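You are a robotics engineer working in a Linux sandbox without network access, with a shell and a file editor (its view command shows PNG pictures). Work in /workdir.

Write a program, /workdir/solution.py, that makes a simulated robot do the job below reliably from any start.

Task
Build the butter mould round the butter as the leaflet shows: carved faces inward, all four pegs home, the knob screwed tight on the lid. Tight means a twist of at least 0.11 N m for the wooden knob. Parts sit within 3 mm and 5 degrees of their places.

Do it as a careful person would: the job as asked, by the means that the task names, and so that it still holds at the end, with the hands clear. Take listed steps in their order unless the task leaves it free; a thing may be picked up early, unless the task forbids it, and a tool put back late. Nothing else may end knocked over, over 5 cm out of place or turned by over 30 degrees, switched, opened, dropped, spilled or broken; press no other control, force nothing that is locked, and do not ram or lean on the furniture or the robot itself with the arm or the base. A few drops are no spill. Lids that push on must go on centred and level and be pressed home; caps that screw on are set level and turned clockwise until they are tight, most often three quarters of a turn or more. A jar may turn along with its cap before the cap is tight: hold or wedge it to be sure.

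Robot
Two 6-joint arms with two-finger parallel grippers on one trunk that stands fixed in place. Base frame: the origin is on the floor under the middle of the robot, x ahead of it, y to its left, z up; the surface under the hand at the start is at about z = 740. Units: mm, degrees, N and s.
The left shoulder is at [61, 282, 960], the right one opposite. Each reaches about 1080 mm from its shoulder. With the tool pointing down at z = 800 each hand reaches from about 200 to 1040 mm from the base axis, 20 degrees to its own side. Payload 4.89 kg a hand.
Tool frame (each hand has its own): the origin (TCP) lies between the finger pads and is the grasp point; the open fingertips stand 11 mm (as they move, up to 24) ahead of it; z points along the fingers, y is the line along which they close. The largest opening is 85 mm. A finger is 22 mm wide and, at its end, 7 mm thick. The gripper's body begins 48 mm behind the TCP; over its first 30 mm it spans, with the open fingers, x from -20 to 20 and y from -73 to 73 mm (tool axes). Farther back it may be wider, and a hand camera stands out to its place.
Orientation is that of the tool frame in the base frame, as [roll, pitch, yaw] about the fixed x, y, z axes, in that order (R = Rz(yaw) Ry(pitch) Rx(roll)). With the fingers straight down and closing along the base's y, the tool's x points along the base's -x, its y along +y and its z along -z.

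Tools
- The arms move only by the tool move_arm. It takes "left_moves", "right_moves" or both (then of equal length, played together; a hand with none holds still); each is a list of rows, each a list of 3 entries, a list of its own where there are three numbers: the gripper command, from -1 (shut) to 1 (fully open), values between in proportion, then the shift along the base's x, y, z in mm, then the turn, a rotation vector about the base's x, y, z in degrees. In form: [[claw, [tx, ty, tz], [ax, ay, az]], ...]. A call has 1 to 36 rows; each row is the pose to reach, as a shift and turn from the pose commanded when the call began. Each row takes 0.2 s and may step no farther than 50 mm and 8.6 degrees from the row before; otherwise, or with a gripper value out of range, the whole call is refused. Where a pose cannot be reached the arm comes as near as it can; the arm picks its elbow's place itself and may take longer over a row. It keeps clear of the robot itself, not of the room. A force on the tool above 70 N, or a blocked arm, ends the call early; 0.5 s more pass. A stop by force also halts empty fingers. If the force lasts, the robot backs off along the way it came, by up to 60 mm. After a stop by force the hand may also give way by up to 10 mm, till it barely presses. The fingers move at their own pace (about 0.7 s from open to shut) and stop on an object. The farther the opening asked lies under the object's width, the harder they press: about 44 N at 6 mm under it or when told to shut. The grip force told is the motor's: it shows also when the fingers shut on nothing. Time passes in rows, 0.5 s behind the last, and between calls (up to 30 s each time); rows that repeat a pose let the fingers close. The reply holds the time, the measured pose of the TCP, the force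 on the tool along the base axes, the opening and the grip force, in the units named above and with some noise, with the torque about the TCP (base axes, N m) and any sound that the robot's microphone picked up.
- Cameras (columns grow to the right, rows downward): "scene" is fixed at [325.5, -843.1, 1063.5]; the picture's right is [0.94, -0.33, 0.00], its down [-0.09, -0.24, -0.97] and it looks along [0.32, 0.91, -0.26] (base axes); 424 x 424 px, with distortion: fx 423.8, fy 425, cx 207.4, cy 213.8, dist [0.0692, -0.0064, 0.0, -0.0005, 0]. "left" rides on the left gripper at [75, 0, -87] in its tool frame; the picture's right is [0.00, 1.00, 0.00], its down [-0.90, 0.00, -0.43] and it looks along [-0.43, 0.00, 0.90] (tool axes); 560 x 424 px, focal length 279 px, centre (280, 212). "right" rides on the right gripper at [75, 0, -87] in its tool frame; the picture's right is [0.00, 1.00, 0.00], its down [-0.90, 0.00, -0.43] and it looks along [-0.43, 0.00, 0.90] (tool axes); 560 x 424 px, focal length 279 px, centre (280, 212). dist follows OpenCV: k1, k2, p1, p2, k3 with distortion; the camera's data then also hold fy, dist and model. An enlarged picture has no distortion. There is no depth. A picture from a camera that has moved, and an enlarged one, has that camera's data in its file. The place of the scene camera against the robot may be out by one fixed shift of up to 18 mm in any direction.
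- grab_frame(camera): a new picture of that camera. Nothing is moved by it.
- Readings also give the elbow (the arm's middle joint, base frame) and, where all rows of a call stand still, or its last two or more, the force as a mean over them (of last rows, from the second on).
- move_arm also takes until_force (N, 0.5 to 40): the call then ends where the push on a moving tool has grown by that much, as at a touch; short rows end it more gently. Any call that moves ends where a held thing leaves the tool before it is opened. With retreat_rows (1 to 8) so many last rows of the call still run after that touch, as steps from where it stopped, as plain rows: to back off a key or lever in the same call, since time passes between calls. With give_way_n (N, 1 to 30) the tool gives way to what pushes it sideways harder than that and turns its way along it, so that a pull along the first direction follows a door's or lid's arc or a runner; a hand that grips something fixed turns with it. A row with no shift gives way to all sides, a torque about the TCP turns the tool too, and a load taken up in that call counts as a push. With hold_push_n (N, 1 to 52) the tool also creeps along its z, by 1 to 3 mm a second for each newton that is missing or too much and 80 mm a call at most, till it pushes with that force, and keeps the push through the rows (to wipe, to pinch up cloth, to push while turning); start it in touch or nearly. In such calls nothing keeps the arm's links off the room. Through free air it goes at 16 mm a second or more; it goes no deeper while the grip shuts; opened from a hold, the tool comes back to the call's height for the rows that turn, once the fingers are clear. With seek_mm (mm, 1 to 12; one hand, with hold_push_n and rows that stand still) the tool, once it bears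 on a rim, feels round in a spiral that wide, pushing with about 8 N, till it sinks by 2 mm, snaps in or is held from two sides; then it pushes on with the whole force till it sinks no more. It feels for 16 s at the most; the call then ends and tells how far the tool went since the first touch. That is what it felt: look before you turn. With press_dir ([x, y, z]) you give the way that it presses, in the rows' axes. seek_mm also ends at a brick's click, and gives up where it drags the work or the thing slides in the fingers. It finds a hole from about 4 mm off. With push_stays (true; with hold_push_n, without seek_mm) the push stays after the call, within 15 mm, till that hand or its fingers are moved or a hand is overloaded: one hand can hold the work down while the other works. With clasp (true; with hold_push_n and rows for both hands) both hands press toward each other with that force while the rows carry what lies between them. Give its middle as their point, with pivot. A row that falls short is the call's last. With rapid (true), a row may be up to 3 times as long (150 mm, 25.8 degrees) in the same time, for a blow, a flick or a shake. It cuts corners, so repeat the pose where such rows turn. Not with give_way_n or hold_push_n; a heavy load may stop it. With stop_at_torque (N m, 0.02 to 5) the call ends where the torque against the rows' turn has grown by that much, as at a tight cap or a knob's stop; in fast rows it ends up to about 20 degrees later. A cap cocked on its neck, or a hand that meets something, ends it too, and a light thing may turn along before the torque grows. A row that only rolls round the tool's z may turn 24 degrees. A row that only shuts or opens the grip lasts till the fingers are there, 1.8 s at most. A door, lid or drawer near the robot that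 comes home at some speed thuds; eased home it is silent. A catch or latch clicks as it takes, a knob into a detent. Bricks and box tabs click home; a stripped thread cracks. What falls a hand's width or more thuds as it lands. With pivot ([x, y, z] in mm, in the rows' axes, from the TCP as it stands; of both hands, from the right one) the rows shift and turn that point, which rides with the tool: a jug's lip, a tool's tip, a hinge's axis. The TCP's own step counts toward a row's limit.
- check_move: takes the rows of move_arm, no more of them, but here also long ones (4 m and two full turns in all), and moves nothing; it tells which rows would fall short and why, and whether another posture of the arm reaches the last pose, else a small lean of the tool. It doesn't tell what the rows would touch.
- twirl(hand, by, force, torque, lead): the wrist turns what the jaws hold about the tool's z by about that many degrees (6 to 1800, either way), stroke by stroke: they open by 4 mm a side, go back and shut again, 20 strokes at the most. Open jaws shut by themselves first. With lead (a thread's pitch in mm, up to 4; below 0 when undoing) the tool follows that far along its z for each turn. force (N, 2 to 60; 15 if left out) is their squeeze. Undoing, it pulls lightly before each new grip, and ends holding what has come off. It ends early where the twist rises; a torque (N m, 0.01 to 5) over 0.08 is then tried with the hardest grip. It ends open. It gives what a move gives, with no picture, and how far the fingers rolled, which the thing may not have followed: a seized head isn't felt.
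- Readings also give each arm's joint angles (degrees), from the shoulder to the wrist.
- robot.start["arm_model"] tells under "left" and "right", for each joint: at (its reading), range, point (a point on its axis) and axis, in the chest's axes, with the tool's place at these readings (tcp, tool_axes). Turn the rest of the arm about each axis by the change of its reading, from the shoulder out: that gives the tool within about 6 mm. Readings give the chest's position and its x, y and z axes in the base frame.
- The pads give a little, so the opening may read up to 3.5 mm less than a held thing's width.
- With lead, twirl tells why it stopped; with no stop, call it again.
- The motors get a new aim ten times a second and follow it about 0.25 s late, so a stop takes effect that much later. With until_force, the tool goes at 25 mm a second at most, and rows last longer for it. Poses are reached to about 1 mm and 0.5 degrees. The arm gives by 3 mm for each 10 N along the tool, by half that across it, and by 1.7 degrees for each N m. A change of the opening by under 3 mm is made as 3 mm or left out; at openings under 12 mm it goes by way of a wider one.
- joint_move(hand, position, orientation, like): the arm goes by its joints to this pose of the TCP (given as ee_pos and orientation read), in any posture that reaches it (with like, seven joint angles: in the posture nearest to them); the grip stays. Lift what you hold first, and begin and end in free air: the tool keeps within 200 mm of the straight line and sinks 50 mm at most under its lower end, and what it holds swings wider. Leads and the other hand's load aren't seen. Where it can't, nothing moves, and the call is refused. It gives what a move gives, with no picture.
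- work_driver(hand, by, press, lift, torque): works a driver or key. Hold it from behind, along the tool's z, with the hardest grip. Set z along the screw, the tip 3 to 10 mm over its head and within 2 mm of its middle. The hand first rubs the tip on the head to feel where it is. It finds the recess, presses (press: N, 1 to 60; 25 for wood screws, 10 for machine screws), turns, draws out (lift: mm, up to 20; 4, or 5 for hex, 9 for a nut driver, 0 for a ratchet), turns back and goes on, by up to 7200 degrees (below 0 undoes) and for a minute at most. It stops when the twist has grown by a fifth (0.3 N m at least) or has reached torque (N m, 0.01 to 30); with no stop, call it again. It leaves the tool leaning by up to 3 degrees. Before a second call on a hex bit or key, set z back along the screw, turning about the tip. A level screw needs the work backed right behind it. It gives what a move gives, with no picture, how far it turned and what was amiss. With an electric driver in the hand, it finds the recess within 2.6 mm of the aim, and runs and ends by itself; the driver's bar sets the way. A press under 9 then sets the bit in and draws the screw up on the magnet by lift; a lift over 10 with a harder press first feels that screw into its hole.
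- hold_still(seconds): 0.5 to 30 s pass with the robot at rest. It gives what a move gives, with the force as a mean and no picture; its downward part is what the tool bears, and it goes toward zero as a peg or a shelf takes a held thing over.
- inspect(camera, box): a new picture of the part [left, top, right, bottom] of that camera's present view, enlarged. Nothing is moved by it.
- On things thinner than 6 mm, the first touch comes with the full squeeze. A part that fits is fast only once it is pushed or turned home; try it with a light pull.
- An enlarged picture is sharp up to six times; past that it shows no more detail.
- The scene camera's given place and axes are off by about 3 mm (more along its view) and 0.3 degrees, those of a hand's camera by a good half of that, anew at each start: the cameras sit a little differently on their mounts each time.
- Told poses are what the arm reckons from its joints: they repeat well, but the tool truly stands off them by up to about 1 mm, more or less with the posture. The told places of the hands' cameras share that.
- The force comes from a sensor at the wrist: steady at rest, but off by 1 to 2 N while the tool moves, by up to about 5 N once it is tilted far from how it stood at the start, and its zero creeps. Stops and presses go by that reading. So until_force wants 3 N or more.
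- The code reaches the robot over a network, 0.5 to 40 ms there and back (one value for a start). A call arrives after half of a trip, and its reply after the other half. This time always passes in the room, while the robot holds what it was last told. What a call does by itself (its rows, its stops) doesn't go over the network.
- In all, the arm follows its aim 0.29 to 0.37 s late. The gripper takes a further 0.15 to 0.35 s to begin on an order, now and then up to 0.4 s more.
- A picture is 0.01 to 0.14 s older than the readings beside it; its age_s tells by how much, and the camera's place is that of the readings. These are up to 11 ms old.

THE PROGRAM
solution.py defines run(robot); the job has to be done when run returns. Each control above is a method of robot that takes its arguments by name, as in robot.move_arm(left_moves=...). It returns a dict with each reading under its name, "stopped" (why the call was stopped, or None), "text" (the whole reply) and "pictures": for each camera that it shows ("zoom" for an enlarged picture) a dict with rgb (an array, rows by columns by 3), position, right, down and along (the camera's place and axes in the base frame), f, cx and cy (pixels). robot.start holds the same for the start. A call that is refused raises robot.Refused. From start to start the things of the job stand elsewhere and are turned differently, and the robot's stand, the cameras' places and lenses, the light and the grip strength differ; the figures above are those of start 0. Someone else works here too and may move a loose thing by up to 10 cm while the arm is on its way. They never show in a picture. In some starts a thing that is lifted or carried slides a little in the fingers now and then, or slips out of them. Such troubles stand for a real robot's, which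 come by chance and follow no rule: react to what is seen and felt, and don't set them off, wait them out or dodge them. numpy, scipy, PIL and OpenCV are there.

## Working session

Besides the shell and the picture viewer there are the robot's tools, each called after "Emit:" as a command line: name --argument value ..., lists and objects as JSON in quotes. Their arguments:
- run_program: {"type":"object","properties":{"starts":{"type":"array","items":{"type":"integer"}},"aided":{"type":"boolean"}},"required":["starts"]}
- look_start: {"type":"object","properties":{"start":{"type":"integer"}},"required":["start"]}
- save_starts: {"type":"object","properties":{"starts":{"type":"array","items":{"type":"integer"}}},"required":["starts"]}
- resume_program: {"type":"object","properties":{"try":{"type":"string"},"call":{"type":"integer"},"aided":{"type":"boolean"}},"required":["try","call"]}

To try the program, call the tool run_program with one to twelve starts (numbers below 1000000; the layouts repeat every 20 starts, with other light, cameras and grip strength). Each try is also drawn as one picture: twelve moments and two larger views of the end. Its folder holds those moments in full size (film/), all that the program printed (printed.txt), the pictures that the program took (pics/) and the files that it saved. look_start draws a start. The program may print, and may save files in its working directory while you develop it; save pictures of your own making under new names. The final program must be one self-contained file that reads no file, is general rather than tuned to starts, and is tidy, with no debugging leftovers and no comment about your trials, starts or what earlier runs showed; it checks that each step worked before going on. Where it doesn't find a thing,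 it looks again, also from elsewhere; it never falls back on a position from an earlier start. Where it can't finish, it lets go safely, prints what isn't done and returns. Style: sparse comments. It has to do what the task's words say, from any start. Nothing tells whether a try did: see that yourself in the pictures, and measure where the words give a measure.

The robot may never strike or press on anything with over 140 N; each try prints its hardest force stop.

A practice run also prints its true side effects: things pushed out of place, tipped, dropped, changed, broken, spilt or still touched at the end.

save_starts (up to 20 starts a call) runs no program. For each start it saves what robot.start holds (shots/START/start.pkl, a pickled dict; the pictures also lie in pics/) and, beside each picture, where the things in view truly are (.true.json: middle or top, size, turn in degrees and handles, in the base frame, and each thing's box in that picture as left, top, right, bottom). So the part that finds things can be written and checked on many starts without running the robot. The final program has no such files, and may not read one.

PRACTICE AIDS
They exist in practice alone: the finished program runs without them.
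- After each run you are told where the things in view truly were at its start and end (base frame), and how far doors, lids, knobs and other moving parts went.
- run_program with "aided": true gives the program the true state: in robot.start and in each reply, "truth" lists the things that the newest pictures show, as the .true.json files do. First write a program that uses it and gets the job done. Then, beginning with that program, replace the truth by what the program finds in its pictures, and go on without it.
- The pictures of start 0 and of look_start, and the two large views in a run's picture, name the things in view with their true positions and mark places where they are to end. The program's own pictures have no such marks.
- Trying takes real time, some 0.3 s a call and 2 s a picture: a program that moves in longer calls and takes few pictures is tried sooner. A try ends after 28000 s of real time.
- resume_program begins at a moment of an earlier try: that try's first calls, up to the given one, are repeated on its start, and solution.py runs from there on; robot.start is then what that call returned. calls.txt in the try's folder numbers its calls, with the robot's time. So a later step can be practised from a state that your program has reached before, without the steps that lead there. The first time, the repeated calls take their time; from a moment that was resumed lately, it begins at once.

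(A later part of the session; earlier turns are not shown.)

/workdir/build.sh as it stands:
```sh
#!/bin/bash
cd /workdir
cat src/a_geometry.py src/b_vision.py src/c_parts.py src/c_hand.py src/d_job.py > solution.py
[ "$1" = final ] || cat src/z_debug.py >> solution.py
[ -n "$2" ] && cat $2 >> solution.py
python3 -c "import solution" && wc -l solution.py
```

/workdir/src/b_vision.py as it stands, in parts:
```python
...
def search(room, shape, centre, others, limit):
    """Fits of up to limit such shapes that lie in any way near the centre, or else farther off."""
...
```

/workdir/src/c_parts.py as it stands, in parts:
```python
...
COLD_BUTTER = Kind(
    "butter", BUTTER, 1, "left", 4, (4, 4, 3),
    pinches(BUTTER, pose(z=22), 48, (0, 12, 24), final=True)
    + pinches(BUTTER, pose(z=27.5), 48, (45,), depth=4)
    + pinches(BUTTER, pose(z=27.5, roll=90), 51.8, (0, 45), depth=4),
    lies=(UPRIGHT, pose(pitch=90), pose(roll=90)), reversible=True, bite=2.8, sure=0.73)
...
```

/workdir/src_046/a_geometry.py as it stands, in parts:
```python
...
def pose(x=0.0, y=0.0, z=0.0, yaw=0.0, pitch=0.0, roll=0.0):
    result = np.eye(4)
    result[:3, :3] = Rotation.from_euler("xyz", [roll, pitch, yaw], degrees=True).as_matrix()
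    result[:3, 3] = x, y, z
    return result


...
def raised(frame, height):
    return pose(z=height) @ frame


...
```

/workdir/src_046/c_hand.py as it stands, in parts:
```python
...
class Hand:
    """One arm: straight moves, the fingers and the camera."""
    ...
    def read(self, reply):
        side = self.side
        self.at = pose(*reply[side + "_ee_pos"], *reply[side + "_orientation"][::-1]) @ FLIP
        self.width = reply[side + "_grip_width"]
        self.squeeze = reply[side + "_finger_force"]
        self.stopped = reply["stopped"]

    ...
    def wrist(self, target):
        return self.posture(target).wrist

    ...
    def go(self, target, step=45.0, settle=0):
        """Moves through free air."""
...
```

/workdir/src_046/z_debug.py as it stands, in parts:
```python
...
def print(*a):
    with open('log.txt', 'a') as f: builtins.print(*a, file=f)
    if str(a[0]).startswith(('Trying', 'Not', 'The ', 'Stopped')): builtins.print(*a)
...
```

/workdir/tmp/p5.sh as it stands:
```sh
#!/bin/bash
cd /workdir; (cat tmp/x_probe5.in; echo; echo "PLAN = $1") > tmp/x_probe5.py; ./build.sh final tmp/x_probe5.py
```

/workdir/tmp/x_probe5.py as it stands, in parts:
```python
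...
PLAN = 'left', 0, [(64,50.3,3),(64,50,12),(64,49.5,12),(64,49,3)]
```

Emit:
run_program --starts '[155,12,19]' --aided true

```text
start 155: the program ran to its end; ended at 81 s after 57 calls; force stops 0; side effects: bm butter broken; picture: runs/062_start155/film.png
truly, at the start (base frame, mm): marble bed middle [461.0, -42.0, 756.0], turned -75.0 degrees; end board middle [587.0, -283.0, 785.0], turned 7.0 degrees; carved side middle [716.0, 209.0, 785.0], turned -84.0 degrees; end board middle [642.0, -276.0, 785.0], turned 7.0 degrees; carved side middle [771.0, 215.0, 785.0], turned -84.0 degrees; locking peg middle [717.0, -244.0, 785.0], turned -92.0 degrees; locking peg middle [716.0, -292.0, 785.0], turned -92.0 degrees; locking peg middle [715.0, -340.0, 785.0], turned -92.0 degrees; locking peg middle [713.0, -388.0, 785.0], turned -92.0 degrees; cold butter middle [584.0, 245.0, 771.0], turned -76.0 degrees; mould lid middle [604.0, -533.0, 757.0], turned 179.0 degrees; wooden knob middle [740.0, -175.0, 759.0], turned 67.0 degrees; short draining stand middle [614.0, -280.0, 750.0], turned -83.0 degrees; peg block middle [715.0, -316.0, 760.0], turned -92.0 degrees; blue dish middle [584.0, 245.0, 746.0], turned -76.0 degrees; long draining stand middle [744.0, 212.0, 750.0], turned -84.0 degrees
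truly, at the end (base frame, mm): marble bed middle [461.0, -42.0, 756.0], turned -75.0 degrees; end board middle [587.0, -283.0, 785.0], turned 7.0 degrees; carved side middle [716.0, 209.0, 785.0], turned -84.0 degrees; end board middle [642.0, -276.0, 785.0], turned 7.0 degrees; carved side middle [771.0, 215.0, 785.0], turned -84.0 degrees; locking peg middle [717.0, -244.0, 785.0], turned -92.0 degrees; locking peg middle [716.0, -292.0, 785.0], turned -92.0 degrees; locking peg middle [715.0, -340.0, 785.0], turned -92.0 degrees; locking peg middle [713.0, -388.0, 785.0], turned -92.0 degrees; cold butter middle [584.0, 245.0, 771.0], turned -76.0 degrees; mould lid middle [604.0, -533.0, 757.0], turned 179.0 degrees; wooden knob middle [740.0, -175.0, 759.0], turned 67.0 degrees; blue dish middle [584.0, 245.0, 746.0], turned -76.0 degrees; long draining stand middle [744.0, 212.0, 750.0], turned -84.0 degrees; short draining stand middle [614.0, -280.0, 750.0], turned -83.0 degrees; peg block middle [715.0, -316.0, 760.0], turned -92.0 degrees
left empty 33.9 33.8 right empty 31.0 30.8 
64 50.3 50.5/0.9(1.3)[50.5/1.2(1.4) -1.7] 50.9/0.4(1.2)[50.9/0.7(1.4) -1.4] 50.9/0.0(1.2)
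64 50 50.5/0.5(1.4)[50.5/1.4(1.5) -2.2] 50.2/0.9(1.2)[50.2/1.4(1.5) -2.9] 50.2/1.5(1.4) 50.5/1.8(1.0) 50.5/0.9(1.3) 50.9/0.9(1.0) 50.9/0.7(1.3) 50.2/0.9(1.2) 50.5/0.2(1.3) 50.5/0.5(1.2) 50.9/0.5(1.3) 50.2/1.1(1.2)
64 49.5 48.6/3.7(1.4)[48.6/3.9(1.4) -2.9] 48.6/5.0(1.4)[48.6/4.3(1.4) -3.3] 50.2/0.1(1.9)!

start 12: the program ran to its end; ended at 110 s after 77 calls; force stops 0; side effects: bm butter broken; picture: runs/062_start12/film.png
truly, at the start (base frame, mm): marble bed middle [634.0, -87.0, 756.0], turned -128.0 degrees; end board middle [588.0, -374.0, 785.0], turned 23.0 degrees; carved side middle [704.0, 229.0, 785.0], turned -111.0 degrees; end board middle [639.0, -352.0, 785.0], turned 23.0 degrees; carved side middle [757.0, 209.0, 785.0], turned -111.0 degrees; locking peg middle [735.0, -291.0, 785.0], turned -94.0 degrees; locking peg middle [732.0, -339.0, 785.0], turned -94.0 degrees; locking peg middle [729.0, -387.0, 785.0], turned -94.0 degrees; locking peg middle [726.0, -435.0, 785.0], turned -94.0 degrees; cold butter middle [544.0, 157.0, 771.0], turned -89.0 degrees; mould lid middle [834.0, -438.0, 757.0], turned -58.0 degrees; wooden knob middle [539.0, -489.0, 759.0], turned -165.0 degrees; short draining stand middle [614.0, -363.0, 750.0], turned -67.0 degrees; peg block middle [731.0, -363.0, 760.0], turned -94.0 degrees; blue dish middle [544.0, 157.0, 746.0], turned -89.0 degrees; long draining stand middle [730.0, 219.0, 750.0], turned -111.0 degrees
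truly, at the end (base frame, mm): marble bed middle [634.0, -87.0, 756.0], turned -128.0 degrees; end board middle [588.0, -374.0, 785.0], turned 23.0 degrees; carved side middle [704.0, 229.0, 785.0], turned -111.0 degrees; end board middle [639.0, -352.0, 785.0], turned 23.0 degrees; carved side middle [757.0, 209.0, 785.0], turned -111.0 degrees; locking peg middle [735.0, -291.0, 785.0], turned -94.0 degrees; locking peg middle [732.0, -339.0, 785.0], turned -94.0 degrees; locking peg middle [729.0, -387.0, 785.0], turned -94.0 degrees; locking peg middle [726.0, -435.0, 785.0], turned -94.0 degrees; cold butter middle [545.0, 157.0, 771.0], turned -89.0 degrees; mould lid middle [834.0, -438.0, 757.0], turned -58.0 degrees; wooden knob middle [539.0, -489.0, 759.0], turned -165.0 degrees; blue dish middle [544.0, 157.0, 746.0], turned -89.0 degrees; long draining stand middle [730.0, 219.0, 750.0], turned -111.0 degrees; short draining stand middle [614.0, -363.0, 750.0], turned -67.0 degrees; peg block middle [731.0, -363.0, 760.0], turned -94.0 degrees
left empty 32.0 31.5 right empty 29.6 29.2 
64 50.3 50.3/0.8(1.2)[50.3/0.4(1.5) -1.5] 50.7/0.3(1.2)[50.7/0.3(1.5) -1.4] 50.3/0.9(1.3)
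64 50 50.3/0.3(1.2)[50.3/0.9(1.4) -2.0] 50.3/0.6(1.2)[50.3/0.9(1.4) -2.0] 50.3/1.5(1.2) 50.3/0.6(1.2) 50.7/0.9(1.2) 50.0/1.6(1.3) 50.3/1.3(1.2) 50.3/1.0(1.2) 50.7/0.5(1.4) 50.7/0.2(1.2) 50.0/1.4(1.2) 50.3/1.1(1.0)
64 49.5 50.0/2.3(1.3)[50.0/2.0(1.4) -3.3] 50.0/1.6(1.3)[49.6/1.4(1.4) -4.4] 50.3/1.6(1.4) 49.6/2.2(1.3) 48.8/4.4(1.2) 50.0/1.9(1.3) 48.8/4.0(1.4) 48.8/4.5(1.4) 48.8/4.8(1.2) 50.0/2.0(1.2) 48.8/4.5(1.2) 48.8/5.3(1.4)
64 49 49.2/0.0(1.9)!

start 19: the program ran to its end; ended at 81 s after 53 calls; force stops 0; side effects: bm butter is still touched; picture: runs/062_start19/film.png
truly, at the start (base frame, mm): marble bed middle [596.0, 3.0, 756.0], turned 126.0 degrees; end board middle [477.0, -258.0, 785.0], turned 19.0 degrees; carved side middle [648.0, 265.0, 785.0], turned -90.0 degrees; end board middle [530.0, -240.0, 785.0], turned 19.0 degrees; carved side middle [704.0, 265.0, 785.0], turned -90.0 degrees; locking peg middle [637.0, -190.0, 785.0], turned -97.0 degrees; locking peg middle [631.0, -237.0, 785.0], turned -97.0 degrees; locking peg middle [625.0, -285.0, 785.0], turned -97.0 degrees; locking peg middle [620.0, -333.0, 785.0], turned -97.0 degrees; cold butter middle [530.0, 256.0, 771.0], turned -83.0 degrees; mould lid middle [493.0, -421.0, 757.0], turned 0.0 degrees; wooden knob middle [698.0, -201.0, 759.0], turned 94.0 degrees; peg block middle [628.0, -261.0, 760.0], turned -97.0 degrees; long draining stand middle [676.0, 265.0, 750.0], turned -90.0 degrees; blue dish middle [530.0, 256.0, 746.0], turned -83.0 degrees; short draining stand middle [504.0, -249.0, 750.0], turned -71.0 degrees
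truly, at the end (base frame, mm): marble bed middle [596.0, 3.0, 756.0], turned 126.0 degrees; end board middle [477.0, -258.0, 785.0], turned 19.0 degrees; carved side middle [648.0, 265.0, 785.0], turned -90.0 degrees; end board middle [530.0, -240.0, 785.0], turned 19.0 degrees; carved side middle [704.0, 265.0, 785.0], turned -90.0 degrees; locking peg middle [637.0, -190.0, 785.0], turned -97.0 degrees; locking peg middle [631.0, -237.0, 785.0], turned -97.0 degrees; locking peg middle [625.0, -285.0, 785.0], turned -97.0 degrees; locking peg middle [620.0, -333.0, 785.0], turned -97.0 degrees; cold butter middle [529.0, 256.0, 771.0], turned -83.0 degrees; mould lid middle [493.0, -421.0, 757.0], turned 0.0 degrees; wooden knob middle [698.0, -201.0, 759.0], turned 94.0 degrees; blue dish middle [530.0, 256.0, 746.0], turned -83.0 degrees; long draining stand middle [676.0, 265.0, 750.0], turned -90.0 degrees; peg block middle [628.0, -261.0, 760.0], turned -97.0 degrees; short draining stand middle [504.0, -249.0, 750.0], turned -71.0 degrees
left empty 18.5 17.6 right empty 16.7 17.1 
64 50.3 50.8/0.7(1.4)[50.4/0.7(1.5) -1.5] 50.4/0.4(1.5)[50.4/0.0(1.5) -2.4] 50.4/0.7(1.3)
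64 50 50.8/1.0(1.3)[50.8/0.7(1.5) -1.4] 50.4/0.6(1.3)[50.4/0.6(1.5) -2.2] 50.4/0.9(1.3) 50.8/0.2(1.5) 50.4/1.4(1.3) 50.4/0.7(1.3) 50.8/0.6(1.3) 50.4/0.5(1.3) 50.4/1.0(1.3) 50.8/0.5(1.4) 50.4/1.0(1.3) 50.8/0.9(1.3)
64 49.5 50.4/0.5(1.5)[50.0/1.2(1.5) -1.9] 52.9/0.1(2.0)!
```

```bash
cd /workdir; cat > tmp/x_probe5.in <<'EOF'


def run(robot):
    t = [t for t in robot.start['truth'] if t['name'] == 'cold butter'][0]
    at = pose(*t['centre'][:2], 744, t['yaw'])
    side, n, how = PLAN
    hand = Hand(robot, side)
    grip = min(COLD_BUTTER.grips[:2], key=lambda g: abs(hand.wrist(at @ g.frame)))
    target = at @ grip.frame
    hand.opening = 64
    T = [0]
    def show(r):
        dt, T[0] = r['t'] - T[0], r['t']
        hand.read(r)
        return '%.1f/%.1f(%.1f)%s' % (r[side + '_grip_width'], r[side + '_finger_force'], dt, '!' if r['stopped'] else '')
    def m(*ws, **k):
        return show(robot.move_arm(**{side + '_moves': [[w / 42.5 - 1, [0, 0, z], [0, 0, 0]] for w, z in ws]}, **k))
    def hold(s):
        return show(robot.hold_still(seconds=s))
    def twirl(**k):
        r = robot.twirl(hand=side, **k)
        return show(r) + str([l for l in r['text'].split('\n') if not l.startswith(('left', 'right', 'chest', 't:'))])
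    hand.go(raised(target, 120))
    for k in range(n):
        hand.aim, hand.opening = hand.at, 64
        hand.grip(64)
        hand.go(target, 20, settle=1)
        hold(0.5)
        out = how(m, hold, twirl)
        print(*out)
        if '!' in ''.join(out) or hand.squeeze < 0.5:
            return
EOF
tmp/p5.sh "'left', 10, lambda m, hold, twirl: [m((64, 5)), m((45.8, -2), (45.8, -4), (45.8, -6), (47.1, -8), (47.1, -5)), hold(2)]"
```

```text
1821 solution.py
```

Emit:
run_program --starts '[155]' --aided true

```text
start 155: the program ran to its end; ended at 39 s after 25 calls; force stops 0; side effects: bm butter broken; picture: runs/063_start155/film.png
truly, at the start (base frame, mm): marble bed middle [461.0, -42.0, 756.0], turned -75.0 degrees; end board middle [587.0, -283.0, 785.0], turned 7.0 degrees; carved side middle [716.0, 209.0, 785.0], turned -84.0 degrees; end board middle [642.0, -276.0, 785.0], turned 7.0 degrees; carved side middle [771.0, 215.0, 785.0], turned -84.0 degrees; locking peg middle [717.0, -244.0, 785.0], turned -92.0 degrees; locking peg middle [716.0, -292.0, 785.0], turned -92.0 degrees; locking peg middle [715.0, -340.0, 785.0], turned -92.0 degrees; locking peg middle [713.0, -388.0, 785.0], turned -92.0 degrees; cold butter middle [584.0, 245.0, 771.0], turned -76.0 degrees; mould lid middle [604.0, -533.0, 757.0], turned 179.0 degrees; wooden knob middle [740.0, -175.0, 759.0], turned 67.0 degrees; short draining stand middle [614.0, -280.0, 750.0], turned -83.0 degrees; peg block middle [715.0, -316.0, 760.0], turned -92.0 degrees; blue dish middle [584.0, 245.0, 746.0], turned -76.0 degrees; long draining stand middle [744.0, 212.0, 750.0], turned -84.0 degrees
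truly, at the end (base frame, mm): marble bed middle [461.0, -42.0, 756.0], turned -75.0 degrees; end board middle [587.0, -283.0, 785.0], turned 7.0 degrees; carved side middle [716.0, 209.0, 785.0], turned -84.0 degrees; end board middle [642.0, -276.0, 785.0], turned 7.0 degrees; carved side middle [771.0, 215.0, 785.0], turned -84.0 degrees; locking peg middle [717.0, -244.0, 785.0], turned -92.0 degrees; locking peg middle [716.0, -292.0, 785.0], turned -92.0 degrees; locking peg middle [715.0, -340.0, 785.0], turned -92.0 degrees; locking peg middle [713.0, -388.0, 785.0], turned -92.0 degrees; cold butter middle [585.0, 245.0, 771.0], turned -76.0 degrees; mould lid middle [604.0, -533.0, 757.0], turned 179.0 degrees; wooden knob middle [740.0, -175.0, 759.0], turned 67.0 degrees; blue dish middle [584.0, 245.0, 746.0], turned -76.0 degrees; long draining stand middle [744.0, 212.0, 750.0], turned -84.0 degrees; short draining stand middle [614.0, -280.0, 750.0], turned -83.0 degrees; peg block middle [715.0, -316.0, 760.0], turned -92.0 degrees
64.2/0.0(0.8) 47.9/7.7(1.6) 47.9/7.3(2.6)
63.8/0.0(0.8) 47.9/7.4(1.7) 47.9/8.1(2.5)
63.8/0.1(0.8) 47.9/4.7(2.8) 47.9/4.1(2.5)
63.8/0.1(0.8) 47.5/0.1(2.2) 47.5/0.1(2.6)
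```

```bash
cd /workdir; tmp/p5.sh "'left', 10, lambda m, hold, twirl: [m((50.1, 0)), m((45.2, 0)), hold(2)]"
```

```text
1821 solution.py
```

Emit:
run_program --starts '[155]' --aided true

```text
start 155: the program ran to its end; ended at 13 s after 7 calls; force stops 0; side effects: bm butter broken; picture: runs/064_start155/film.png
truly, at the start (base frame, mm): marble bed middle [461.0, -42.0, 756.0], turned -75.0 degrees; end board middle [587.0, -283.0, 785.0], turned 7.0 degrees; carved side middle [716.0, 209.0, 785.0], turned -84.0 degrees; end board middle [642.0, -276.0, 785.0], turned 7.0 degrees; carved side middle [771.0, 215.0, 785.0], turned -84.0 degrees; locking peg middle [717.0, -244.0, 785.0], turned -92.0 degrees; locking peg middle [716.0, -292.0, 785.0], turned -92.0 degrees; locking peg middle [715.0, -340.0, 785.0], turned -92.0 degrees; locking peg middle [713.0, -388.0, 785.0], turned -92.0 degrees; cold butter middle [584.0, 245.0, 771.0], turned -76.0 degrees; mould lid middle [604.0, -533.0, 757.0], turned 179.0 degrees; wooden knob middle [740.0, -175.0, 759.0], turned 67.0 degrees; short draining stand middle [614.0, -280.0, 750.0], turned -83.0 degrees; peg block middle [715.0, -316.0, 760.0], turned -92.0 degrees; blue dish middle [584.0, 245.0, 746.0], turned -76.0 degrees; long draining stand middle [744.0, 212.0, 750.0], turned -84.0 degrees
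truly, at the end (base frame, mm): marble bed middle [461.0, -42.0, 756.0], turned -75.0 degrees; end board middle [587.0, -283.0, 785.0], turned 7.0 degrees; carved side middle [716.0, 209.0, 785.0], turned -84.0 degrees; end board middle [642.0, -276.0, 785.0], turned 7.0 degrees; carved side middle [771.0, 215.0, 785.0], turned -84.0 degrees; locking peg middle [717.0, -244.0, 785.0], turned -92.0 degrees; locking peg middle [716.0, -292.0, 785.0], turned -92.0 degrees; locking peg middle [715.0, -340.0, 785.0], turned -92.0 degrees; locking peg middle [713.0, -388.0, 785.0], turned -92.0 degrees; cold butter middle [585.0, 245.0, 771.0], turned -76.0 degrees; mould lid middle [604.0, -533.0, 757.0], turned 179.0 degrees; wooden knob middle [740.0, -175.0, 759.0], turned 67.0 degrees; blue dish middle [584.0, 245.0, 746.0], turned -76.0 degrees; long draining stand middle [744.0, 212.0, 750.0], turned -84.0 degrees; short draining stand middle [614.0, -280.0, 750.0], turned -83.0 degrees; peg block middle [715.0, -316.0, 760.0], turned -92.0 degrees
50.5/0.7(1.2) 47.9/0.2(1.8) 46.0/0.1(2.6)
```

```bash
cd /workdir; tmp/p5.sh "'left', 10, lambda m, hold, twirl: [twirl(by=-6, lead=-1, force=7), hold(2)]"
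```

```text
1821 solution.py
```

Emit:
run_program --starts '[155]' --aided true

```text
start 155: the program ran to its end; ended at 16 s after 6 calls; force stops 0; side effects: bm butter broken; picture: runs/065_start155/film.png
truly, at the start (base frame, mm): marble bed middle [461.0, -42.0, 756.0], turned -75.0 degrees; end board middle [587.0, -283.0, 785.0], turned 7.0 degrees; carved side middle [716.0, 209.0, 785.0], turned -84.0 degrees; end board middle [642.0, -276.0, 785.0], turned 7.0 degrees; carved side middle [771.0, 215.0, 785.0], turned -84.0 degrees; locking peg middle [717.0, -244.0, 785.0], turned -92.0 degrees; locking peg middle [716.0, -292.0, 785.0], turned -92.0 degrees; locking peg middle [715.0, -340.0, 785.0], turned -92.0 degrees; locking peg middle [713.0, -388.0, 785.0], turned -92.0 degrees; cold butter middle [584.0, 245.0, 771.0], turned -76.0 degrees; mould lid middle [604.0, -533.0, 757.0], turned 179.0 degrees; wooden knob middle [740.0, -175.0, 759.0], turned 67.0 degrees; short draining stand middle [614.0, -280.0, 750.0], turned -83.0 degrees; peg block middle [715.0, -316.0, 760.0], turned -92.0 degrees; blue dish middle [584.0, 245.0, 746.0], turned -76.0 degrees; long draining stand middle [744.0, 212.0, 750.0], turned -84.0 degrees
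truly, at the end (base frame, mm): marble bed middle [461.0, -42.0, 756.0], turned -75.0 degrees; end board middle [587.0, -283.0, 785.0], turned 7.0 degrees; carved side middle [716.0, 209.0, 785.0], turned -84.0 degrees; end board middle [642.0, -276.0, 785.0], turned 7.0 degrees; carved side middle [771.0, 215.0, 785.0], turned -84.0 degrees; locking peg middle [717.0, -244.0, 785.0], turned -92.0 degrees; locking peg middle [716.0, -292.0, 785.0], turned -92.0 degrees; locking peg middle [715.0, -340.0, 785.0], turned -92.0 degrees; locking peg middle [713.0, -388.0, 785.0], turned -92.0 degrees; cold butter middle [584.0, 244.0, 771.0], turned -70.0 degrees; mould lid middle [604.0, -533.0, 757.0], turned 179.0 degrees; wooden knob middle [740.0, -175.0, 759.0], turned 67.0 degrees; blue dish middle [584.0, 245.0, 746.0], turned -76.0 degrees; long draining stand middle [744.0, 212.0, 750.0], turned -84.0 degrees; short draining stand middle [614.0, -280.0, 750.0], turned -83.0 degrees; peg block middle [715.0, -316.0, 760.0], turned -92.0 degrees
39.1/0.0(6.2)['fingers rolled: -6.0', 'strokes: 1'] 39.1/0.0(2.5)
```

```bash
cd /workdir; tmp/p5.sh "'left', 12, lambda m, hold, twirl: [m((85, 0)), m((45.0, 0))]"
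```

```text
1821 solution.py
```

Emit:
run_program --starts '[155]' --aided true

```text
start 155: the program ran to its end; ended at 26 s after 16 calls; force stops 0; side effects: bm butter broken; bm butter is still touched; picture: runs/066_start155/film.png
truly, at the start (base frame, mm): marble bed middle [461.0, -42.0, 756.0], turned -75.0 degrees; end board middle [587.0, -283.0, 785.0], turned 7.0 degrees; carved side middle [716.0, 209.0, 785.0], turned -84.0 degrees; end board middle [642.0, -276.0, 785.0], turned 7.0 degrees; carved side middle [771.0, 215.0, 785.0], turned -84.0 degrees; locking peg middle [717.0, -244.0, 785.0], turned -92.0 degrees; locking peg middle [716.0, -292.0, 785.0], turned -92.0 degrees; locking peg middle [715.0, -340.0, 785.0], turned -92.0 degrees; locking peg middle [713.0, -388.0, 785.0], turned -92.0 degrees; cold butter middle [584.0, 245.0, 771.0], turned -76.0 degrees; mould lid middle [604.0, -533.0, 757.0], turned 179.0 degrees; wooden knob middle [740.0, -175.0, 759.0], turned 67.0 degrees; short draining stand middle [614.0, -280.0, 750.0], turned -83.0 degrees; peg block middle [715.0, -316.0, 760.0], turned -92.0 degrees; blue dish middle [584.0, 245.0, 746.0], turned -76.0 degrees; long draining stand middle [744.0, 212.0, 750.0], turned -84.0 degrees
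truly, at the end (base frame, mm): marble bed middle [461.0, -42.0, 756.0], turned -75.0 degrees; end board middle [587.0, -283.0, 785.0], turned 7.0 degrees; carved side middle [716.0, 209.0, 785.0], turned -84.0 degrees; end board middle [642.0, -276.0, 785.0], turned 7.0 degrees; carved side middle [771.0, 215.0, 785.0], turned -84.0 degrees; locking peg middle [717.0, -244.0, 785.0], turned -92.0 degrees; locking peg middle [716.0, -292.0, 785.0], turned -92.0 degrees; locking peg middle [715.0, -340.0, 785.0], turned -92.0 degrees; locking peg middle [713.0, -388.0, 785.0], turned -92.0 degrees; cold butter middle [585.0, 244.0, 771.0], turned -76.0 degrees; mould lid middle [604.0, -533.0, 757.0], turned 179.0 degrees; wooden knob middle [740.0, -175.0, 759.0], turned 67.0 degrees; blue dish middle [584.0, 245.0, 746.0], turned -76.0 degrees; long draining stand middle [744.0, 212.0, 750.0], turned -84.0 degrees; short draining stand middle [614.0, -280.0, 750.0], turned -83.0 degrees; peg block middle [715.0, -316.0, 760.0], turned -92.0 degrees
85.1/0.1(1.4) 46.7/9.9(2.6)
85.1/0.1(1.4) 46.7/7.5(2.4)
85.1/0.0(1.3) 44.8/0.1(2.8)!
```

```bash
cd /workdir; tmp/p5.sh "'left', 12, lambda m, hold, twirl: [m((64, 5)), m((45.2, -2), (45.2, -4), (45.2, -6), (48.4, -8), (48.4, -5)), hold(2)]"
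```

```text
1821 solution.py
```

Emit:
run_program --starts '[155]' --aided true

```text
start 155: the program ran to its end; ended at 66 s after 44 calls; force stops 0; side effects: none; picture: runs/067_start155/film.png
truly, at the start (base frame, mm): marble bed middle [461.0, -42.0, 756.0], turned -75.0 degrees; end board middle [587.0, -283.0, 785.0], turned 7.0 degrees; carved side middle [716.0, 209.0, 785.0], turned -84.0 degrees; end board middle [642.0, -276.0, 785.0], turned 7.0 degrees; carved side middle [771.0, 215.0, 785.0], turned -84.0 degrees; locking peg middle [717.0, -244.0, 785.0], turned -92.0 degrees; locking peg middle [716.0, -292.0, 785.0], turned -92.0 degrees; locking peg middle [715.0, -340.0, 785.0], turned -92.0 degrees; locking peg middle [713.0, -388.0, 785.0], turned -92.0 degrees; cold butter middle [584.0, 245.0, 771.0], turned -76.0 degrees; mould lid middle [604.0, -533.0, 757.0], turned 179.0 degrees; wooden knob middle [740.0, -175.0, 759.0], turned 67.0 degrees; short draining stand middle [614.0, -280.0, 750.0], turned -83.0 degrees; peg block middle [715.0, -316.0, 760.0], turned -92.0 degrees; blue dish middle [584.0, 245.0, 746.0], turned -76.0 degrees; long draining stand middle [744.0, 212.0, 750.0], turned -84.0 degrees
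truly, at the end (base frame, mm): marble bed middle [461.0, -42.0, 756.0], turned -75.0 degrees; end board middle [587.0, -283.0, 785.0], turned 7.0 degrees; carved side middle [716.0, 209.0, 785.0], turned -84.0 degrees; end board middle [642.0, -276.0, 785.0], turned 7.0 degrees; carved side middle [771.0, 215.0, 785.0], turned -84.0 degrees; locking peg middle [717.0, -244.0, 785.0], turned -92.0 degrees; locking peg middle [716.0, -292.0, 785.0], turned -92.0 degrees; locking peg middle [715.0, -340.0, 785.0], turned -92.0 degrees; locking peg middle [713.0, -388.0, 785.0], turned -92.0 degrees; cold butter middle [585.0, 244.0, 771.0], turned -76.0 degrees; mould lid middle [604.0, -533.0, 757.0], turned 179.0 degrees; wooden knob middle [740.0, -175.0, 759.0], turned 67.0 degrees; blue dish middle [584.0, 245.0, 746.0], turned -76.0 degrees; long draining stand middle [744.0, 212.0, 750.0], turned -84.0 degrees; short draining stand middle [614.0, -280.0, 750.0], turned -83.0 degrees; peg block middle [715.0, -316.0, 760.0], turned -92.0 degrees
64.2/0.1(0.8) 47.9/8.8(1.6) 47.9/10.0(2.5)
64.2/0.1(0.8) 47.9/9.2(1.6) 47.9/9.2(2.5)
65.0/0.0(0.9) 49.0/0.8(2.2) 49.0/0.8(2.5)
63.8/0.0(0.8) 48.6/0.4(2.2) 48.6/1.4(2.6)
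63.5/0.1(0.9) 47.1/5.3(1.6) 47.1/5.0(2.5)
63.8/0.1(0.8) 46.7/6.8(1.6) 46.7/7.0(2.5)
63.5/0.0(0.8) 49.8/0.0(2.3) 49.8/0.0(2.5)
```

```bash
cd /workdir; tmp/p5.sh "'left', 12, lambda m, hold, twirl: [m((64, 12)), m((61, -2), (58, -4), (55, -6), (52, -8), (49, -10), (46, -12)), hold(2)]"
```

```text
1821 solution.py
```

Emit:
run_program --starts '[155]' --aided true

```text
start 155: the program ran to its end; ended at 14 s after 7 calls; force stops 0; side effects: bm butter broken; bm butter is still touched; picture: runs/068_start155/film.png
truly, at the start (base frame, mm): marble bed middle [461.0, -42.0, 756.0], turned -75.0 degrees; end board middle [587.0, -283.0, 785.0], turned 7.0 degrees; carved side middle [716.0, 209.0, 785.0], turned -84.0 degrees; end board middle [642.0, -276.0, 785.0], turned 7.0 degrees; carved side middle [771.0, 215.0, 785.0], turned -84.0 degrees; locking peg middle [717.0, -244.0, 785.0], turned -92.0 degrees; locking peg middle [716.0, -292.0, 785.0], turned -92.0 degrees; locking peg middle [715.0, -340.0, 785.0], turned -92.0 degrees; locking peg middle [713.0, -388.0, 785.0], turned -92.0 degrees; cold butter middle [584.0, 245.0, 771.0], turned -76.0 degrees; mould lid middle [604.0, -533.0, 757.0], turned 179.0 degrees; wooden knob middle [740.0, -175.0, 759.0], turned 67.0 degrees; short draining stand middle [614.0, -280.0, 750.0], turned -83.0 degrees; peg block middle [715.0, -316.0, 760.0], turned -92.0 degrees; blue dish middle [584.0, 245.0, 746.0], turned -76.0 degrees; long draining stand middle [744.0, 212.0, 750.0], turned -84.0 degrees
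truly, at the end (base frame, mm): marble bed middle [461.0, -42.0, 756.0], turned -75.0 degrees; end board middle [587.0, -283.0, 785.0], turned 7.0 degrees; carved side middle [716.0, 209.0, 785.0], turned -84.0 degrees; end board middle [642.0, -276.0, 785.0], turned 7.0 degrees; carved side middle [771.0, 215.0, 785.0], turned -84.0 degrees; locking peg middle [717.0, -244.0, 785.0], turned -92.0 degrees; locking peg middle [716.0, -292.0, 785.0], turned -92.0 degrees; locking peg middle [715.0, -340.0, 785.0], turned -92.0 degrees; locking peg middle [713.0, -388.0, 785.0], turned -92.0 degrees; cold butter middle [585.0, 245.0, 771.0], turned -76.0 degrees; mould lid middle [604.0, -533.0, 757.0], turned 179.0 degrees; wooden knob middle [740.0, -175.0, 759.0], turned 67.0 degrees; blue dish middle [584.0, 245.0, 746.0], turned -76.0 degrees; long draining stand middle [744.0, 212.0, 750.0], turned -84.0 degrees; short draining stand middle [614.0, -280.0, 750.0], turned -83.0 degrees; peg block middle [715.0, -316.0, 760.0], turned -92.0 degrees
64.2/0.1(0.8) 46.4/0.2(2.8)! 46.4/0.1(2.5)
```

```bash
cd /workdir; sed -i 's/        print(\*out)/        print(out[-2] + ">" + out[-1].split("(")[0], end="  ")/' tmp/x_probe5.in; tmp/p5.sh "'left', 14, lambda m, hold, twirl: [m((64, 5)), m((45.2, -2), (45.2, -4), (45.2, -6), (47.7, -8), (47.7, -5)), hold(1)]"
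```

```text
1821 solution.py
```

Emit:
run_program --starts '[155,12,19]' --aided true

```text
start 155: the program ran to its end; ended at 12 s after 7 calls; force stops 0; side effects: bm butter broken; picture: runs/069_start155/film.png
truly, at the start (base frame, mm): marble bed middle [461.0, -42.0, 756.0], turned -75.0 degrees; end board middle [587.0, -283.0, 785.0], turned 7.0 degrees; carved side middle [716.0, 209.0, 785.0], turned -84.0 degrees; end board middle [642.0, -276.0, 785.0], turned 7.0 degrees; carved side middle [771.0, 215.0, 785.0], turned -84.0 degrees; locking peg middle [717.0, -244.0, 785.0], turned -92.0 degrees; locking peg middle [716.0, -292.0, 785.0], turned -92.0 degrees; locking peg middle [715.0, -340.0, 785.0], turned -92.0 degrees; locking peg middle [713.0, -388.0, 785.0], turned -92.0 degrees; cold butter middle [584.0, 245.0, 771.0], turned -76.0 degrees; mould lid middle [604.0, -533.0, 757.0], turned 179.0 degrees; wooden knob middle [740.0, -175.0, 759.0], turned 67.0 degrees; short draining stand middle [614.0, -280.0, 750.0], turned -83.0 degrees; peg block middle [715.0, -316.0, 760.0], turned -92.0 degrees; blue dish middle [584.0, 245.0, 746.0], turned -76.0 degrees; long draining stand middle [744.0, 212.0, 750.0], turned -84.0 degrees
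truly, at the end (base frame, mm): marble bed middle [461.0, -42.0, 756.0], turned -75.0 degrees; end board middle [587.0, -283.0, 785.0], turned 7.0 degrees; carved side middle [716.0, 209.0, 785.0], turned -84.0 degrees; end board middle [642.0, -276.0, 785.0], turned 7.0 degrees; carved side middle [771.0, 215.0, 785.0], turned -84.0 degrees; locking peg middle [717.0, -244.0, 785.0], turned -92.0 degrees; locking peg middle [716.0, -292.0, 785.0], turned -92.0 degrees; locking peg middle [715.0, -340.0, 785.0], turned -92.0 degrees; locking peg middle [713.0, -388.0, 785.0], turned -92.0 degrees; cold butter middle [585.0, 245.0, 771.0], turned -76.0 degrees; mould lid middle [604.0, -533.0, 757.0], turned 179.0 degrees; wooden knob middle [740.0, -175.0, 759.0], turned 67.0 degrees; blue dish middle [584.0, 245.0, 746.0], turned -76.0 degrees; long draining stand middle [744.0, 212.0, 750.0], turned -84.0 degrees; short draining stand middle [614.0, -280.0, 750.0], turned -83.0 degrees; peg block middle [715.0, -316.0, 760.0], turned -92.0 degrees
47.9/0.0(2.2)>47.9/0.0

start 12: the program ran to its end; ended at 12 s after 7 calls; force stops 0; side effects: bm butter broken; bm butter is still touched; picture: runs/069_start12/film.png
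truly, at the start (base frame, mm): marble bed middle [634.0, -87.0, 756.0], turned -128.0 degrees; end board middle [588.0, -374.0, 785.0], turned 23.0 degrees; carved side middle [704.0, 229.0, 785.0], turned -111.0 degrees; end board middle [639.0, -352.0, 785.0], turned 23.0 degrees; carved side middle [757.0, 209.0, 785.0], turned -111.0 degrees; locking peg middle [735.0, -291.0, 785.0], turned -94.0 degrees; locking peg middle [732.0, -339.0, 785.0], turned -94.0 degrees; locking peg middle [729.0, -387.0, 785.0], turned -94.0 degrees; locking peg middle [726.0, -435.0, 785.0], turned -94.0 degrees; cold butter middle [544.0, 157.0, 771.0], turned -89.0 degrees; mould lid middle [834.0, -438.0, 757.0], turned -58.0 degrees; wooden knob middle [539.0, -489.0, 759.0], turned -165.0 degrees; short draining stand middle [614.0, -363.0, 750.0], turned -67.0 degrees; peg block middle [731.0, -363.0, 760.0], turned -94.0 degrees; blue dish middle [544.0, 157.0, 746.0], turned -89.0 degrees; long draining stand middle [730.0, 219.0, 750.0], turned -111.0 degrees
truly, at the end (base frame, mm): marble bed middle [634.0, -87.0, 756.0], turned -128.0 degrees; end board middle [588.0, -374.0, 785.0], turned 23.0 degrees; carved side middle [704.0, 229.0, 785.0], turned -111.0 degrees; end board middle [639.0, -352.0, 785.0], turned 23.0 degrees; carved side middle [757.0, 209.0, 785.0], turned -111.0 degrees; locking peg middle [735.0, -291.0, 785.0], turned -94.0 degrees; locking peg middle [732.0, -339.0, 785.0], turned -94.0 degrees; locking peg middle [729.0, -387.0, 785.0], turned -94.0 degrees; locking peg middle [726.0, -435.0, 785.0], turned -94.0 degrees; cold butter middle [544.0, 157.0, 771.0], turned -89.0 degrees; mould lid middle [834.0, -438.0, 757.0], turned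 -58.0 degrees; wooden knob middle [539.0, -489.0, 759.0], turned -165.0 degrees; blue dish middle [544.0, 157.0, 746.0], turned -89.0 degrees; long draining stand middle [730.0, 219.0, 750.0], turned -111.0 degrees; short draining stand middle [614.0, -363.0, 750.0], turned -67.0 degrees; peg block middle [731.0, -363.0, 760.0], turned -94.0 degrees
48.1/0.5(2.2)>48.1/0.0

start 19: the program ran to its end; ended at 124 s after 85 calls; force stops 0; side effects: bm butter is still touched; picture: runs/069_start19/film.png
truly, at the start (base frame, mm): marble bed middle [596.0, 3.0, 756.0], turned 126.0 degrees; end board middle [477.0, -258.0, 785.0], turned 19.0 degrees; carved side middle [648.0, 265.0, 785.0], turned -90.0 degrees; end board middle [530.0, -240.0, 785.0], turned 19.0 degrees; carved side middle [704.0, 265.0, 785.0], turned -90.0 degrees; locking peg middle [637.0, -190.0, 785.0], turned -97.0 degrees; locking peg middle [631.0, -237.0, 785.0], turned -97.0 degrees; locking peg middle [625.0, -285.0, 785.0], turned -97.0 degrees; locking peg middle [620.0, -333.0, 785.0], turned -97.0 degrees; cold butter middle [530.0, 256.0, 771.0], turned -83.0 degrees; mould lid middle [493.0, -421.0, 757.0], turned 0.0 degrees; wooden knob middle [698.0, -201.0, 759.0], turned 94.0 degrees; peg block middle [628.0, -261.0, 760.0], turned -97.0 degrees; long draining stand middle [676.0, 265.0, 750.0], turned -90.0 degrees; blue dish middle [530.0, 256.0, 746.0], turned -83.0 degrees; short draining stand middle [504.0, -249.0, 750.0], turned -71.0 degrees
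truly, at the end (base frame, mm): marble bed middle [596.0, 3.0, 756.0], turned 126.0 degrees; end board middle [477.0, -258.0, 785.0], turned 19.0 degrees; carved side middle [648.0, 265.0, 785.0], turned -90.0 degrees; end board middle [530.0, -240.0, 785.0], turned 19.0 degrees; carved side middle [704.0, 265.0, 785.0], turned -90.0 degrees; locking peg middle [637.0, -190.0, 785.0], turned -97.0 degrees; locking peg middle [631.0, -237.0, 785.0], turned -97.0 degrees; locking peg middle [625.0, -285.0, 785.0], turned -97.0 degrees; locking peg middle [620.0, -333.0, 785.0], turned -97.0 degrees; cold butter middle [530.0, 255.0, 771.0], turned -83.0 degrees; mould lid middle [493.0, -421.0, 757.0], turned 0.0 degrees; wooden knob middle [698.0, -201.0, 759.0], turned 94.0 degrees; blue dish middle [530.0, 256.0, 746.0], turned -83.0 degrees; long draining stand middle [676.0, 265.0, 750.0], turned -90.0 degrees; peg block middle [628.0, -261.0, 760.0], turned -97.0 degrees; short draining stand middle [504.0, -249.0, 750.0], turned -71.0 degrees
49.7/3.7(2.4)>49.7/3.2  49.3/2.8(2.4)>49.3/3.4  49.3/3.2(2.4)>49.3/3.5  49.3/3.5(2.4)>49.3/3.9  49.7/3.2(2.4)>49.7/2.4  49.7/4.0(2.4)>49.3/3.5  49.3/3.4(3.3)>49.3/3.0  49.7/3.8(2.4)>49.7/3.6  49.3/3.9(2.4)>49.3/3.3  49.3/3.2(2.4)>49.3/3.7  49.3/3.3(2.6)>49.3/2.5  49.3/3.4(2.4)>49.3/3.2  49.3/3.9(2.4)>49.3/4.4  49.7/3.3(2.4)>49.7/3.9
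```

```bash
cd /workdir; python3 - <<'EOF'
import glob,re,collections
S=collections.defaultdict(lambda: collections.defaultdict(list))
for f in glob.glob('runs/0[34]*/log.txt'):
    s=int(re.search(r'start(\d+)',f).group(1)); step=None
    for l in open(f):
        if l.startswith('> add_'): step=l.split()[1]
        m=re.match(r'\s+grip ([\d.]+) -> w ([\d.]+) ff ([\d.]+)',l)
        if m:
            c,w,ff=map(float,m.groups())
            if c==0 and 14<w<18 and step in('add_side','add_end'): S[s][step].append(ff)
            if c==45.2: S[s]['b'].append((w,ff))
import numpy as np
rows=[(np.median(v['add_side']),np.median(v['add_end']),s,v['b'][:1]) for s,v in S.items() if v['add_side'] and v['add_end']]
rows.sort(reverse=True)
print(len(rows))
print('; '.join('%d L%.0f R%.0f %s'%(s,l,r,b[0] if b else '') for l,r,s,b in rows))
EOF
```

```text
50
20 L44 R44 (47.2, 11.0); 122 L44 R44 (47.2, 11.2); 10 L43 R43 (47.2, 11.6); 22 L42 R42 (47.7, 11.1); 33 L41 R41 (47.7, 10.7); 21 L41 R41 (47.6, 10.7); 119 L41 R41 (47.5, 11.0); 12 L41 R40 (47.4, 12.3); 100 L41 R41 (47.6, 9.4); 111 L40 R40 (47.6, 10.6); 8 L39 R39 (48.1, 9.1); 120 L39 R39 (47.6, 8.7); 117 L39 R39 (47.7, 8.5); 107 L38 R38 (47.7, 9.8); 105 L38 R38 (47.9, 9.4); 116 L38 R38 (48.0, 8.9); 23 L37 R37 (47.2, 12.8); 102 L37 R37 (47.9, 8.3); 11 L37 R37 (48.1, 8.9); 31 L36 R36 (47.5, 9.3); 36 L34 R34 (48.1, 8.5); 101 L34 R34 (47.6, 9.5); 34 L34 R34 (47.2, 12.8); 118 L34 R34 (47.7, 11.8); 17 L33 R33 (47.7, 8.8); 112 L33 R33 (47.6, 8.9); 30 L32 R31 (47.9, 8.2); 15 L32 R32 (48.1, 8.0); 114 L31 R31 (48.1, 8.2); 123 L31 R31 (48.0, 8.1); 18 L29 R29 (48.1, 7.5); 113 L27 R27 (47.5, 9.0); 110 L27 R27 (48.0, 6.9); 9 L27 R27 (47.6, 9.6); 4 L26 R26 (47.6, 8.8); 121 L25 R24 (47.9, 8.8); 108 L25 R25 (48.1, 6.2); 14 L25 R25 (47.5, 10.0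); 16 L25 R25 (48.0, 8.8); 35 L24 R24 (48.4, 6.6); 109 L24 R24 (48.0, 9.0); 25 L24 R23 (48.0, 7.9); 24 L24 R23 (47.9, 8.4); 106 L23 R23 (48.4, 6.7); 103 L23 R23 (48.1, 8.0); 13 L23 R23 (48.1, 8.4); 5 L23 R22 (48.1, 8.2); 19 L23 R23 (48.2, 6.0); 115 L22 R22 (48.1, 7.4); 104 L21 R21 (48.1, 6.9)
```

```bash
cd /workdir; tmp/p5.sh "'left', 12, lambda m, hold, twirl: [m((64, 10)), m(*[(45.2, z) for z in (-3, -6, -9, -12, -9, -6, -3, 0, 3, 6, 9, 12, 15, 18)]), (hold(1), m(*[(45.2, z) for z in (-10, -20, -24, -25, -26)]))[0]]"
```

```text
1821 solution.py
```

Emit:
run_program --starts '[155,12]' --aided true

```text
start 155: the program ran to its end; ended at 26 s after 16 calls; force stops 0; side effects: bm butter broken; picture: runs/070_start155/film.png
truly, at the start (base frame, mm): marble bed middle [461.0, -42.0, 756.0], turned -75.0 degrees; end board middle [587.0, -283.0, 785.0], turned 7.0 degrees; carved side middle [716.0, 209.0, 785.0], turned -84.0 degrees; end board middle [642.0, -276.0, 785.0], turned 7.0 degrees; carved side middle [771.0, 215.0, 785.0], turned -84.0 degrees; locking peg middle [717.0, -244.0, 785.0], turned -92.0 degrees; locking peg middle [716.0, -292.0, 785.0], turned -92.0 degrees; locking peg middle [715.0, -340.0, 785.0], turned -92.0 degrees; locking peg middle [713.0, -388.0, 785.0], turned -92.0 degrees; cold butter middle [584.0, 245.0, 771.0], turned -76.0 degrees; mould lid middle [604.0, -533.0, 757.0], turned 179.0 degrees; wooden knob middle [740.0, -175.0, 759.0], turned 67.0 degrees; short draining stand middle [614.0, -280.0, 750.0], turned -83.0 degrees; peg block middle [715.0, -316.0, 760.0], turned -92.0 degrees; blue dish middle [584.0, 245.0, 746.0], turned -76.0 degrees; long draining stand middle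 [744.0, 212.0, 750.0], turned -84.0 degrees
truly, at the end (base frame, mm): marble bed middle [461.0, -42.0, 756.0], turned -75.0 degrees; end board middle [587.0, -283.0, 785.0], turned 7.0 degrees; carved side middle [716.0, 209.0, 785.0], turned -84.0 degrees; end board middle [642.0, -276.0, 785.0], turned 7.0 degrees; carved side middle [771.0, 215.0, 785.0], turned -84.0 degrees; locking peg middle [717.0, -244.0, 785.0], turned -92.0 degrees; locking peg middle [716.0, -292.0, 785.0], turned -92.0 degrees; locking peg middle [715.0, -340.0, 785.0], turned -92.0 degrees; locking peg middle [713.0, -388.0, 785.0], turned -92.0 degrees; cold butter middle [585.0, 243.0, 771.0], turned -76.0 degrees; mould lid middle [604.0, -533.0, 757.0], turned 179.0 degrees; wooden knob middle [740.0, -175.0, 759.0], turned 67.0 degrees; blue dish middle [584.0, 245.0, 746.0], turned -76.0 degrees; long draining stand middle [744.0, 212.0, 750.0], turned -84.0 degrees; short draining stand middle [614.0, -280.0, 750.0], turned -83.0 degrees; peg block middle [715.0, -316.0, 760.0], turned -92.0 degrees
46.7/9.4(3.4)>46.7/10.6  45.2/0.0(2.7)!>45.2/0.0

start 12: the program ran to its end; ended at 147 s after 94 calls; force stops 0; side effects: bm butter is still touched; picture: runs/070_start12/film.png
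truly, at the start (base frame, mm): marble bed middle [634.0, -87.0, 756.0], turned -128.0 degrees; end board middle [588.0, -374.0, 785.0], turned 23.0 degrees; carved side middle [704.0, 229.0, 785.0], turned -111.0 degrees; end board middle [639.0, -352.0, 785.0], turned 23.0 degrees; carved side middle [757.0, 209.0, 785.0], turned -111.0 degrees; locking peg middle [735.0, -291.0, 785.0], turned -94.0 degrees; locking peg middle [732.0, -339.0, 785.0], turned -94.0 degrees; locking peg middle [729.0, -387.0, 785.0], turned -94.0 degrees; locking peg middle [726.0, -435.0, 785.0], turned -94.0 degrees; cold butter middle [544.0, 157.0, 771.0], turned -89.0 degrees; mould lid middle [834.0, -438.0, 757.0], turned -58.0 degrees; wooden knob middle [539.0, -489.0, 759.0], turned -165.0 degrees; short draining stand middle [614.0, -363.0, 750.0], turned -67.0 degrees; peg block middle [731.0, -363.0, 760.0], turned -94.0 degrees; blue dish middle [544.0, 157.0, 746.0], turned -89.0 degrees; long draining stand middle [730.0, 219.0, 750.0], turned -111.0 degrees
truly, at the end (base frame, mm): marble bed middle [634.0, -87.0, 756.0], turned -128.0 degrees; end board middle [588.0, -374.0, 785.0], turned 23.0 degrees; carved side middle [704.0, 229.0, 785.0], turned -111.0 degrees; end board middle [639.0, -352.0, 785.0], turned 23.0 degrees; carved side middle [757.0, 209.0, 785.0], turned -111.0 degrees; locking peg middle [735.0, -291.0, 785.0], turned -94.0 degrees; locking peg middle [732.0, -339.0, 785.0], turned -94.0 degrees; locking peg middle [729.0, -387.0, 785.0], turned -94.0 degrees; locking peg middle [726.0, -435.0, 785.0], turned -94.0 degrees; cold butter middle [544.0, 154.0, 772.0], turned -89.0 degrees; mould lid middle [834.0, -438.0, 757.0], turned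 -58.0 degrees; wooden knob middle [539.0, -489.0, 759.0], turned -165.0 degrees; blue dish middle [544.0, 157.0, 746.0], turned -89.0 degrees; long draining stand middle [730.0, 219.0, 750.0], turned -111.0 degrees; short draining stand middle [614.0, -363.0, 750.0], turned -67.0 degrees; peg block middle [731.0, -363.0, 760.0], turned -94.0 degrees
46.6/9.9(3.4)>46.6/9.9  46.6/9.2(3.4)>46.6/8.6  46.6/8.6(3.5)>46.6/8.0  46.6/8.1(3.4)>46.6/8.3  46.6/7.8(3.4)>46.6/7.9  46.2/10.0(3.4)>46.2/9.7  46.6/8.4(3.4)>46.6/8.7  46.6/8.0(3.4)>46.6/7.8  46.6/8.8(3.4)>46.6/8.9  46.6/8.5(3.4)>46.6/8.3  46.6/8.6(3.4)>46.6/8.5  46.6/10.1(3.5)>46.6/10.2
```

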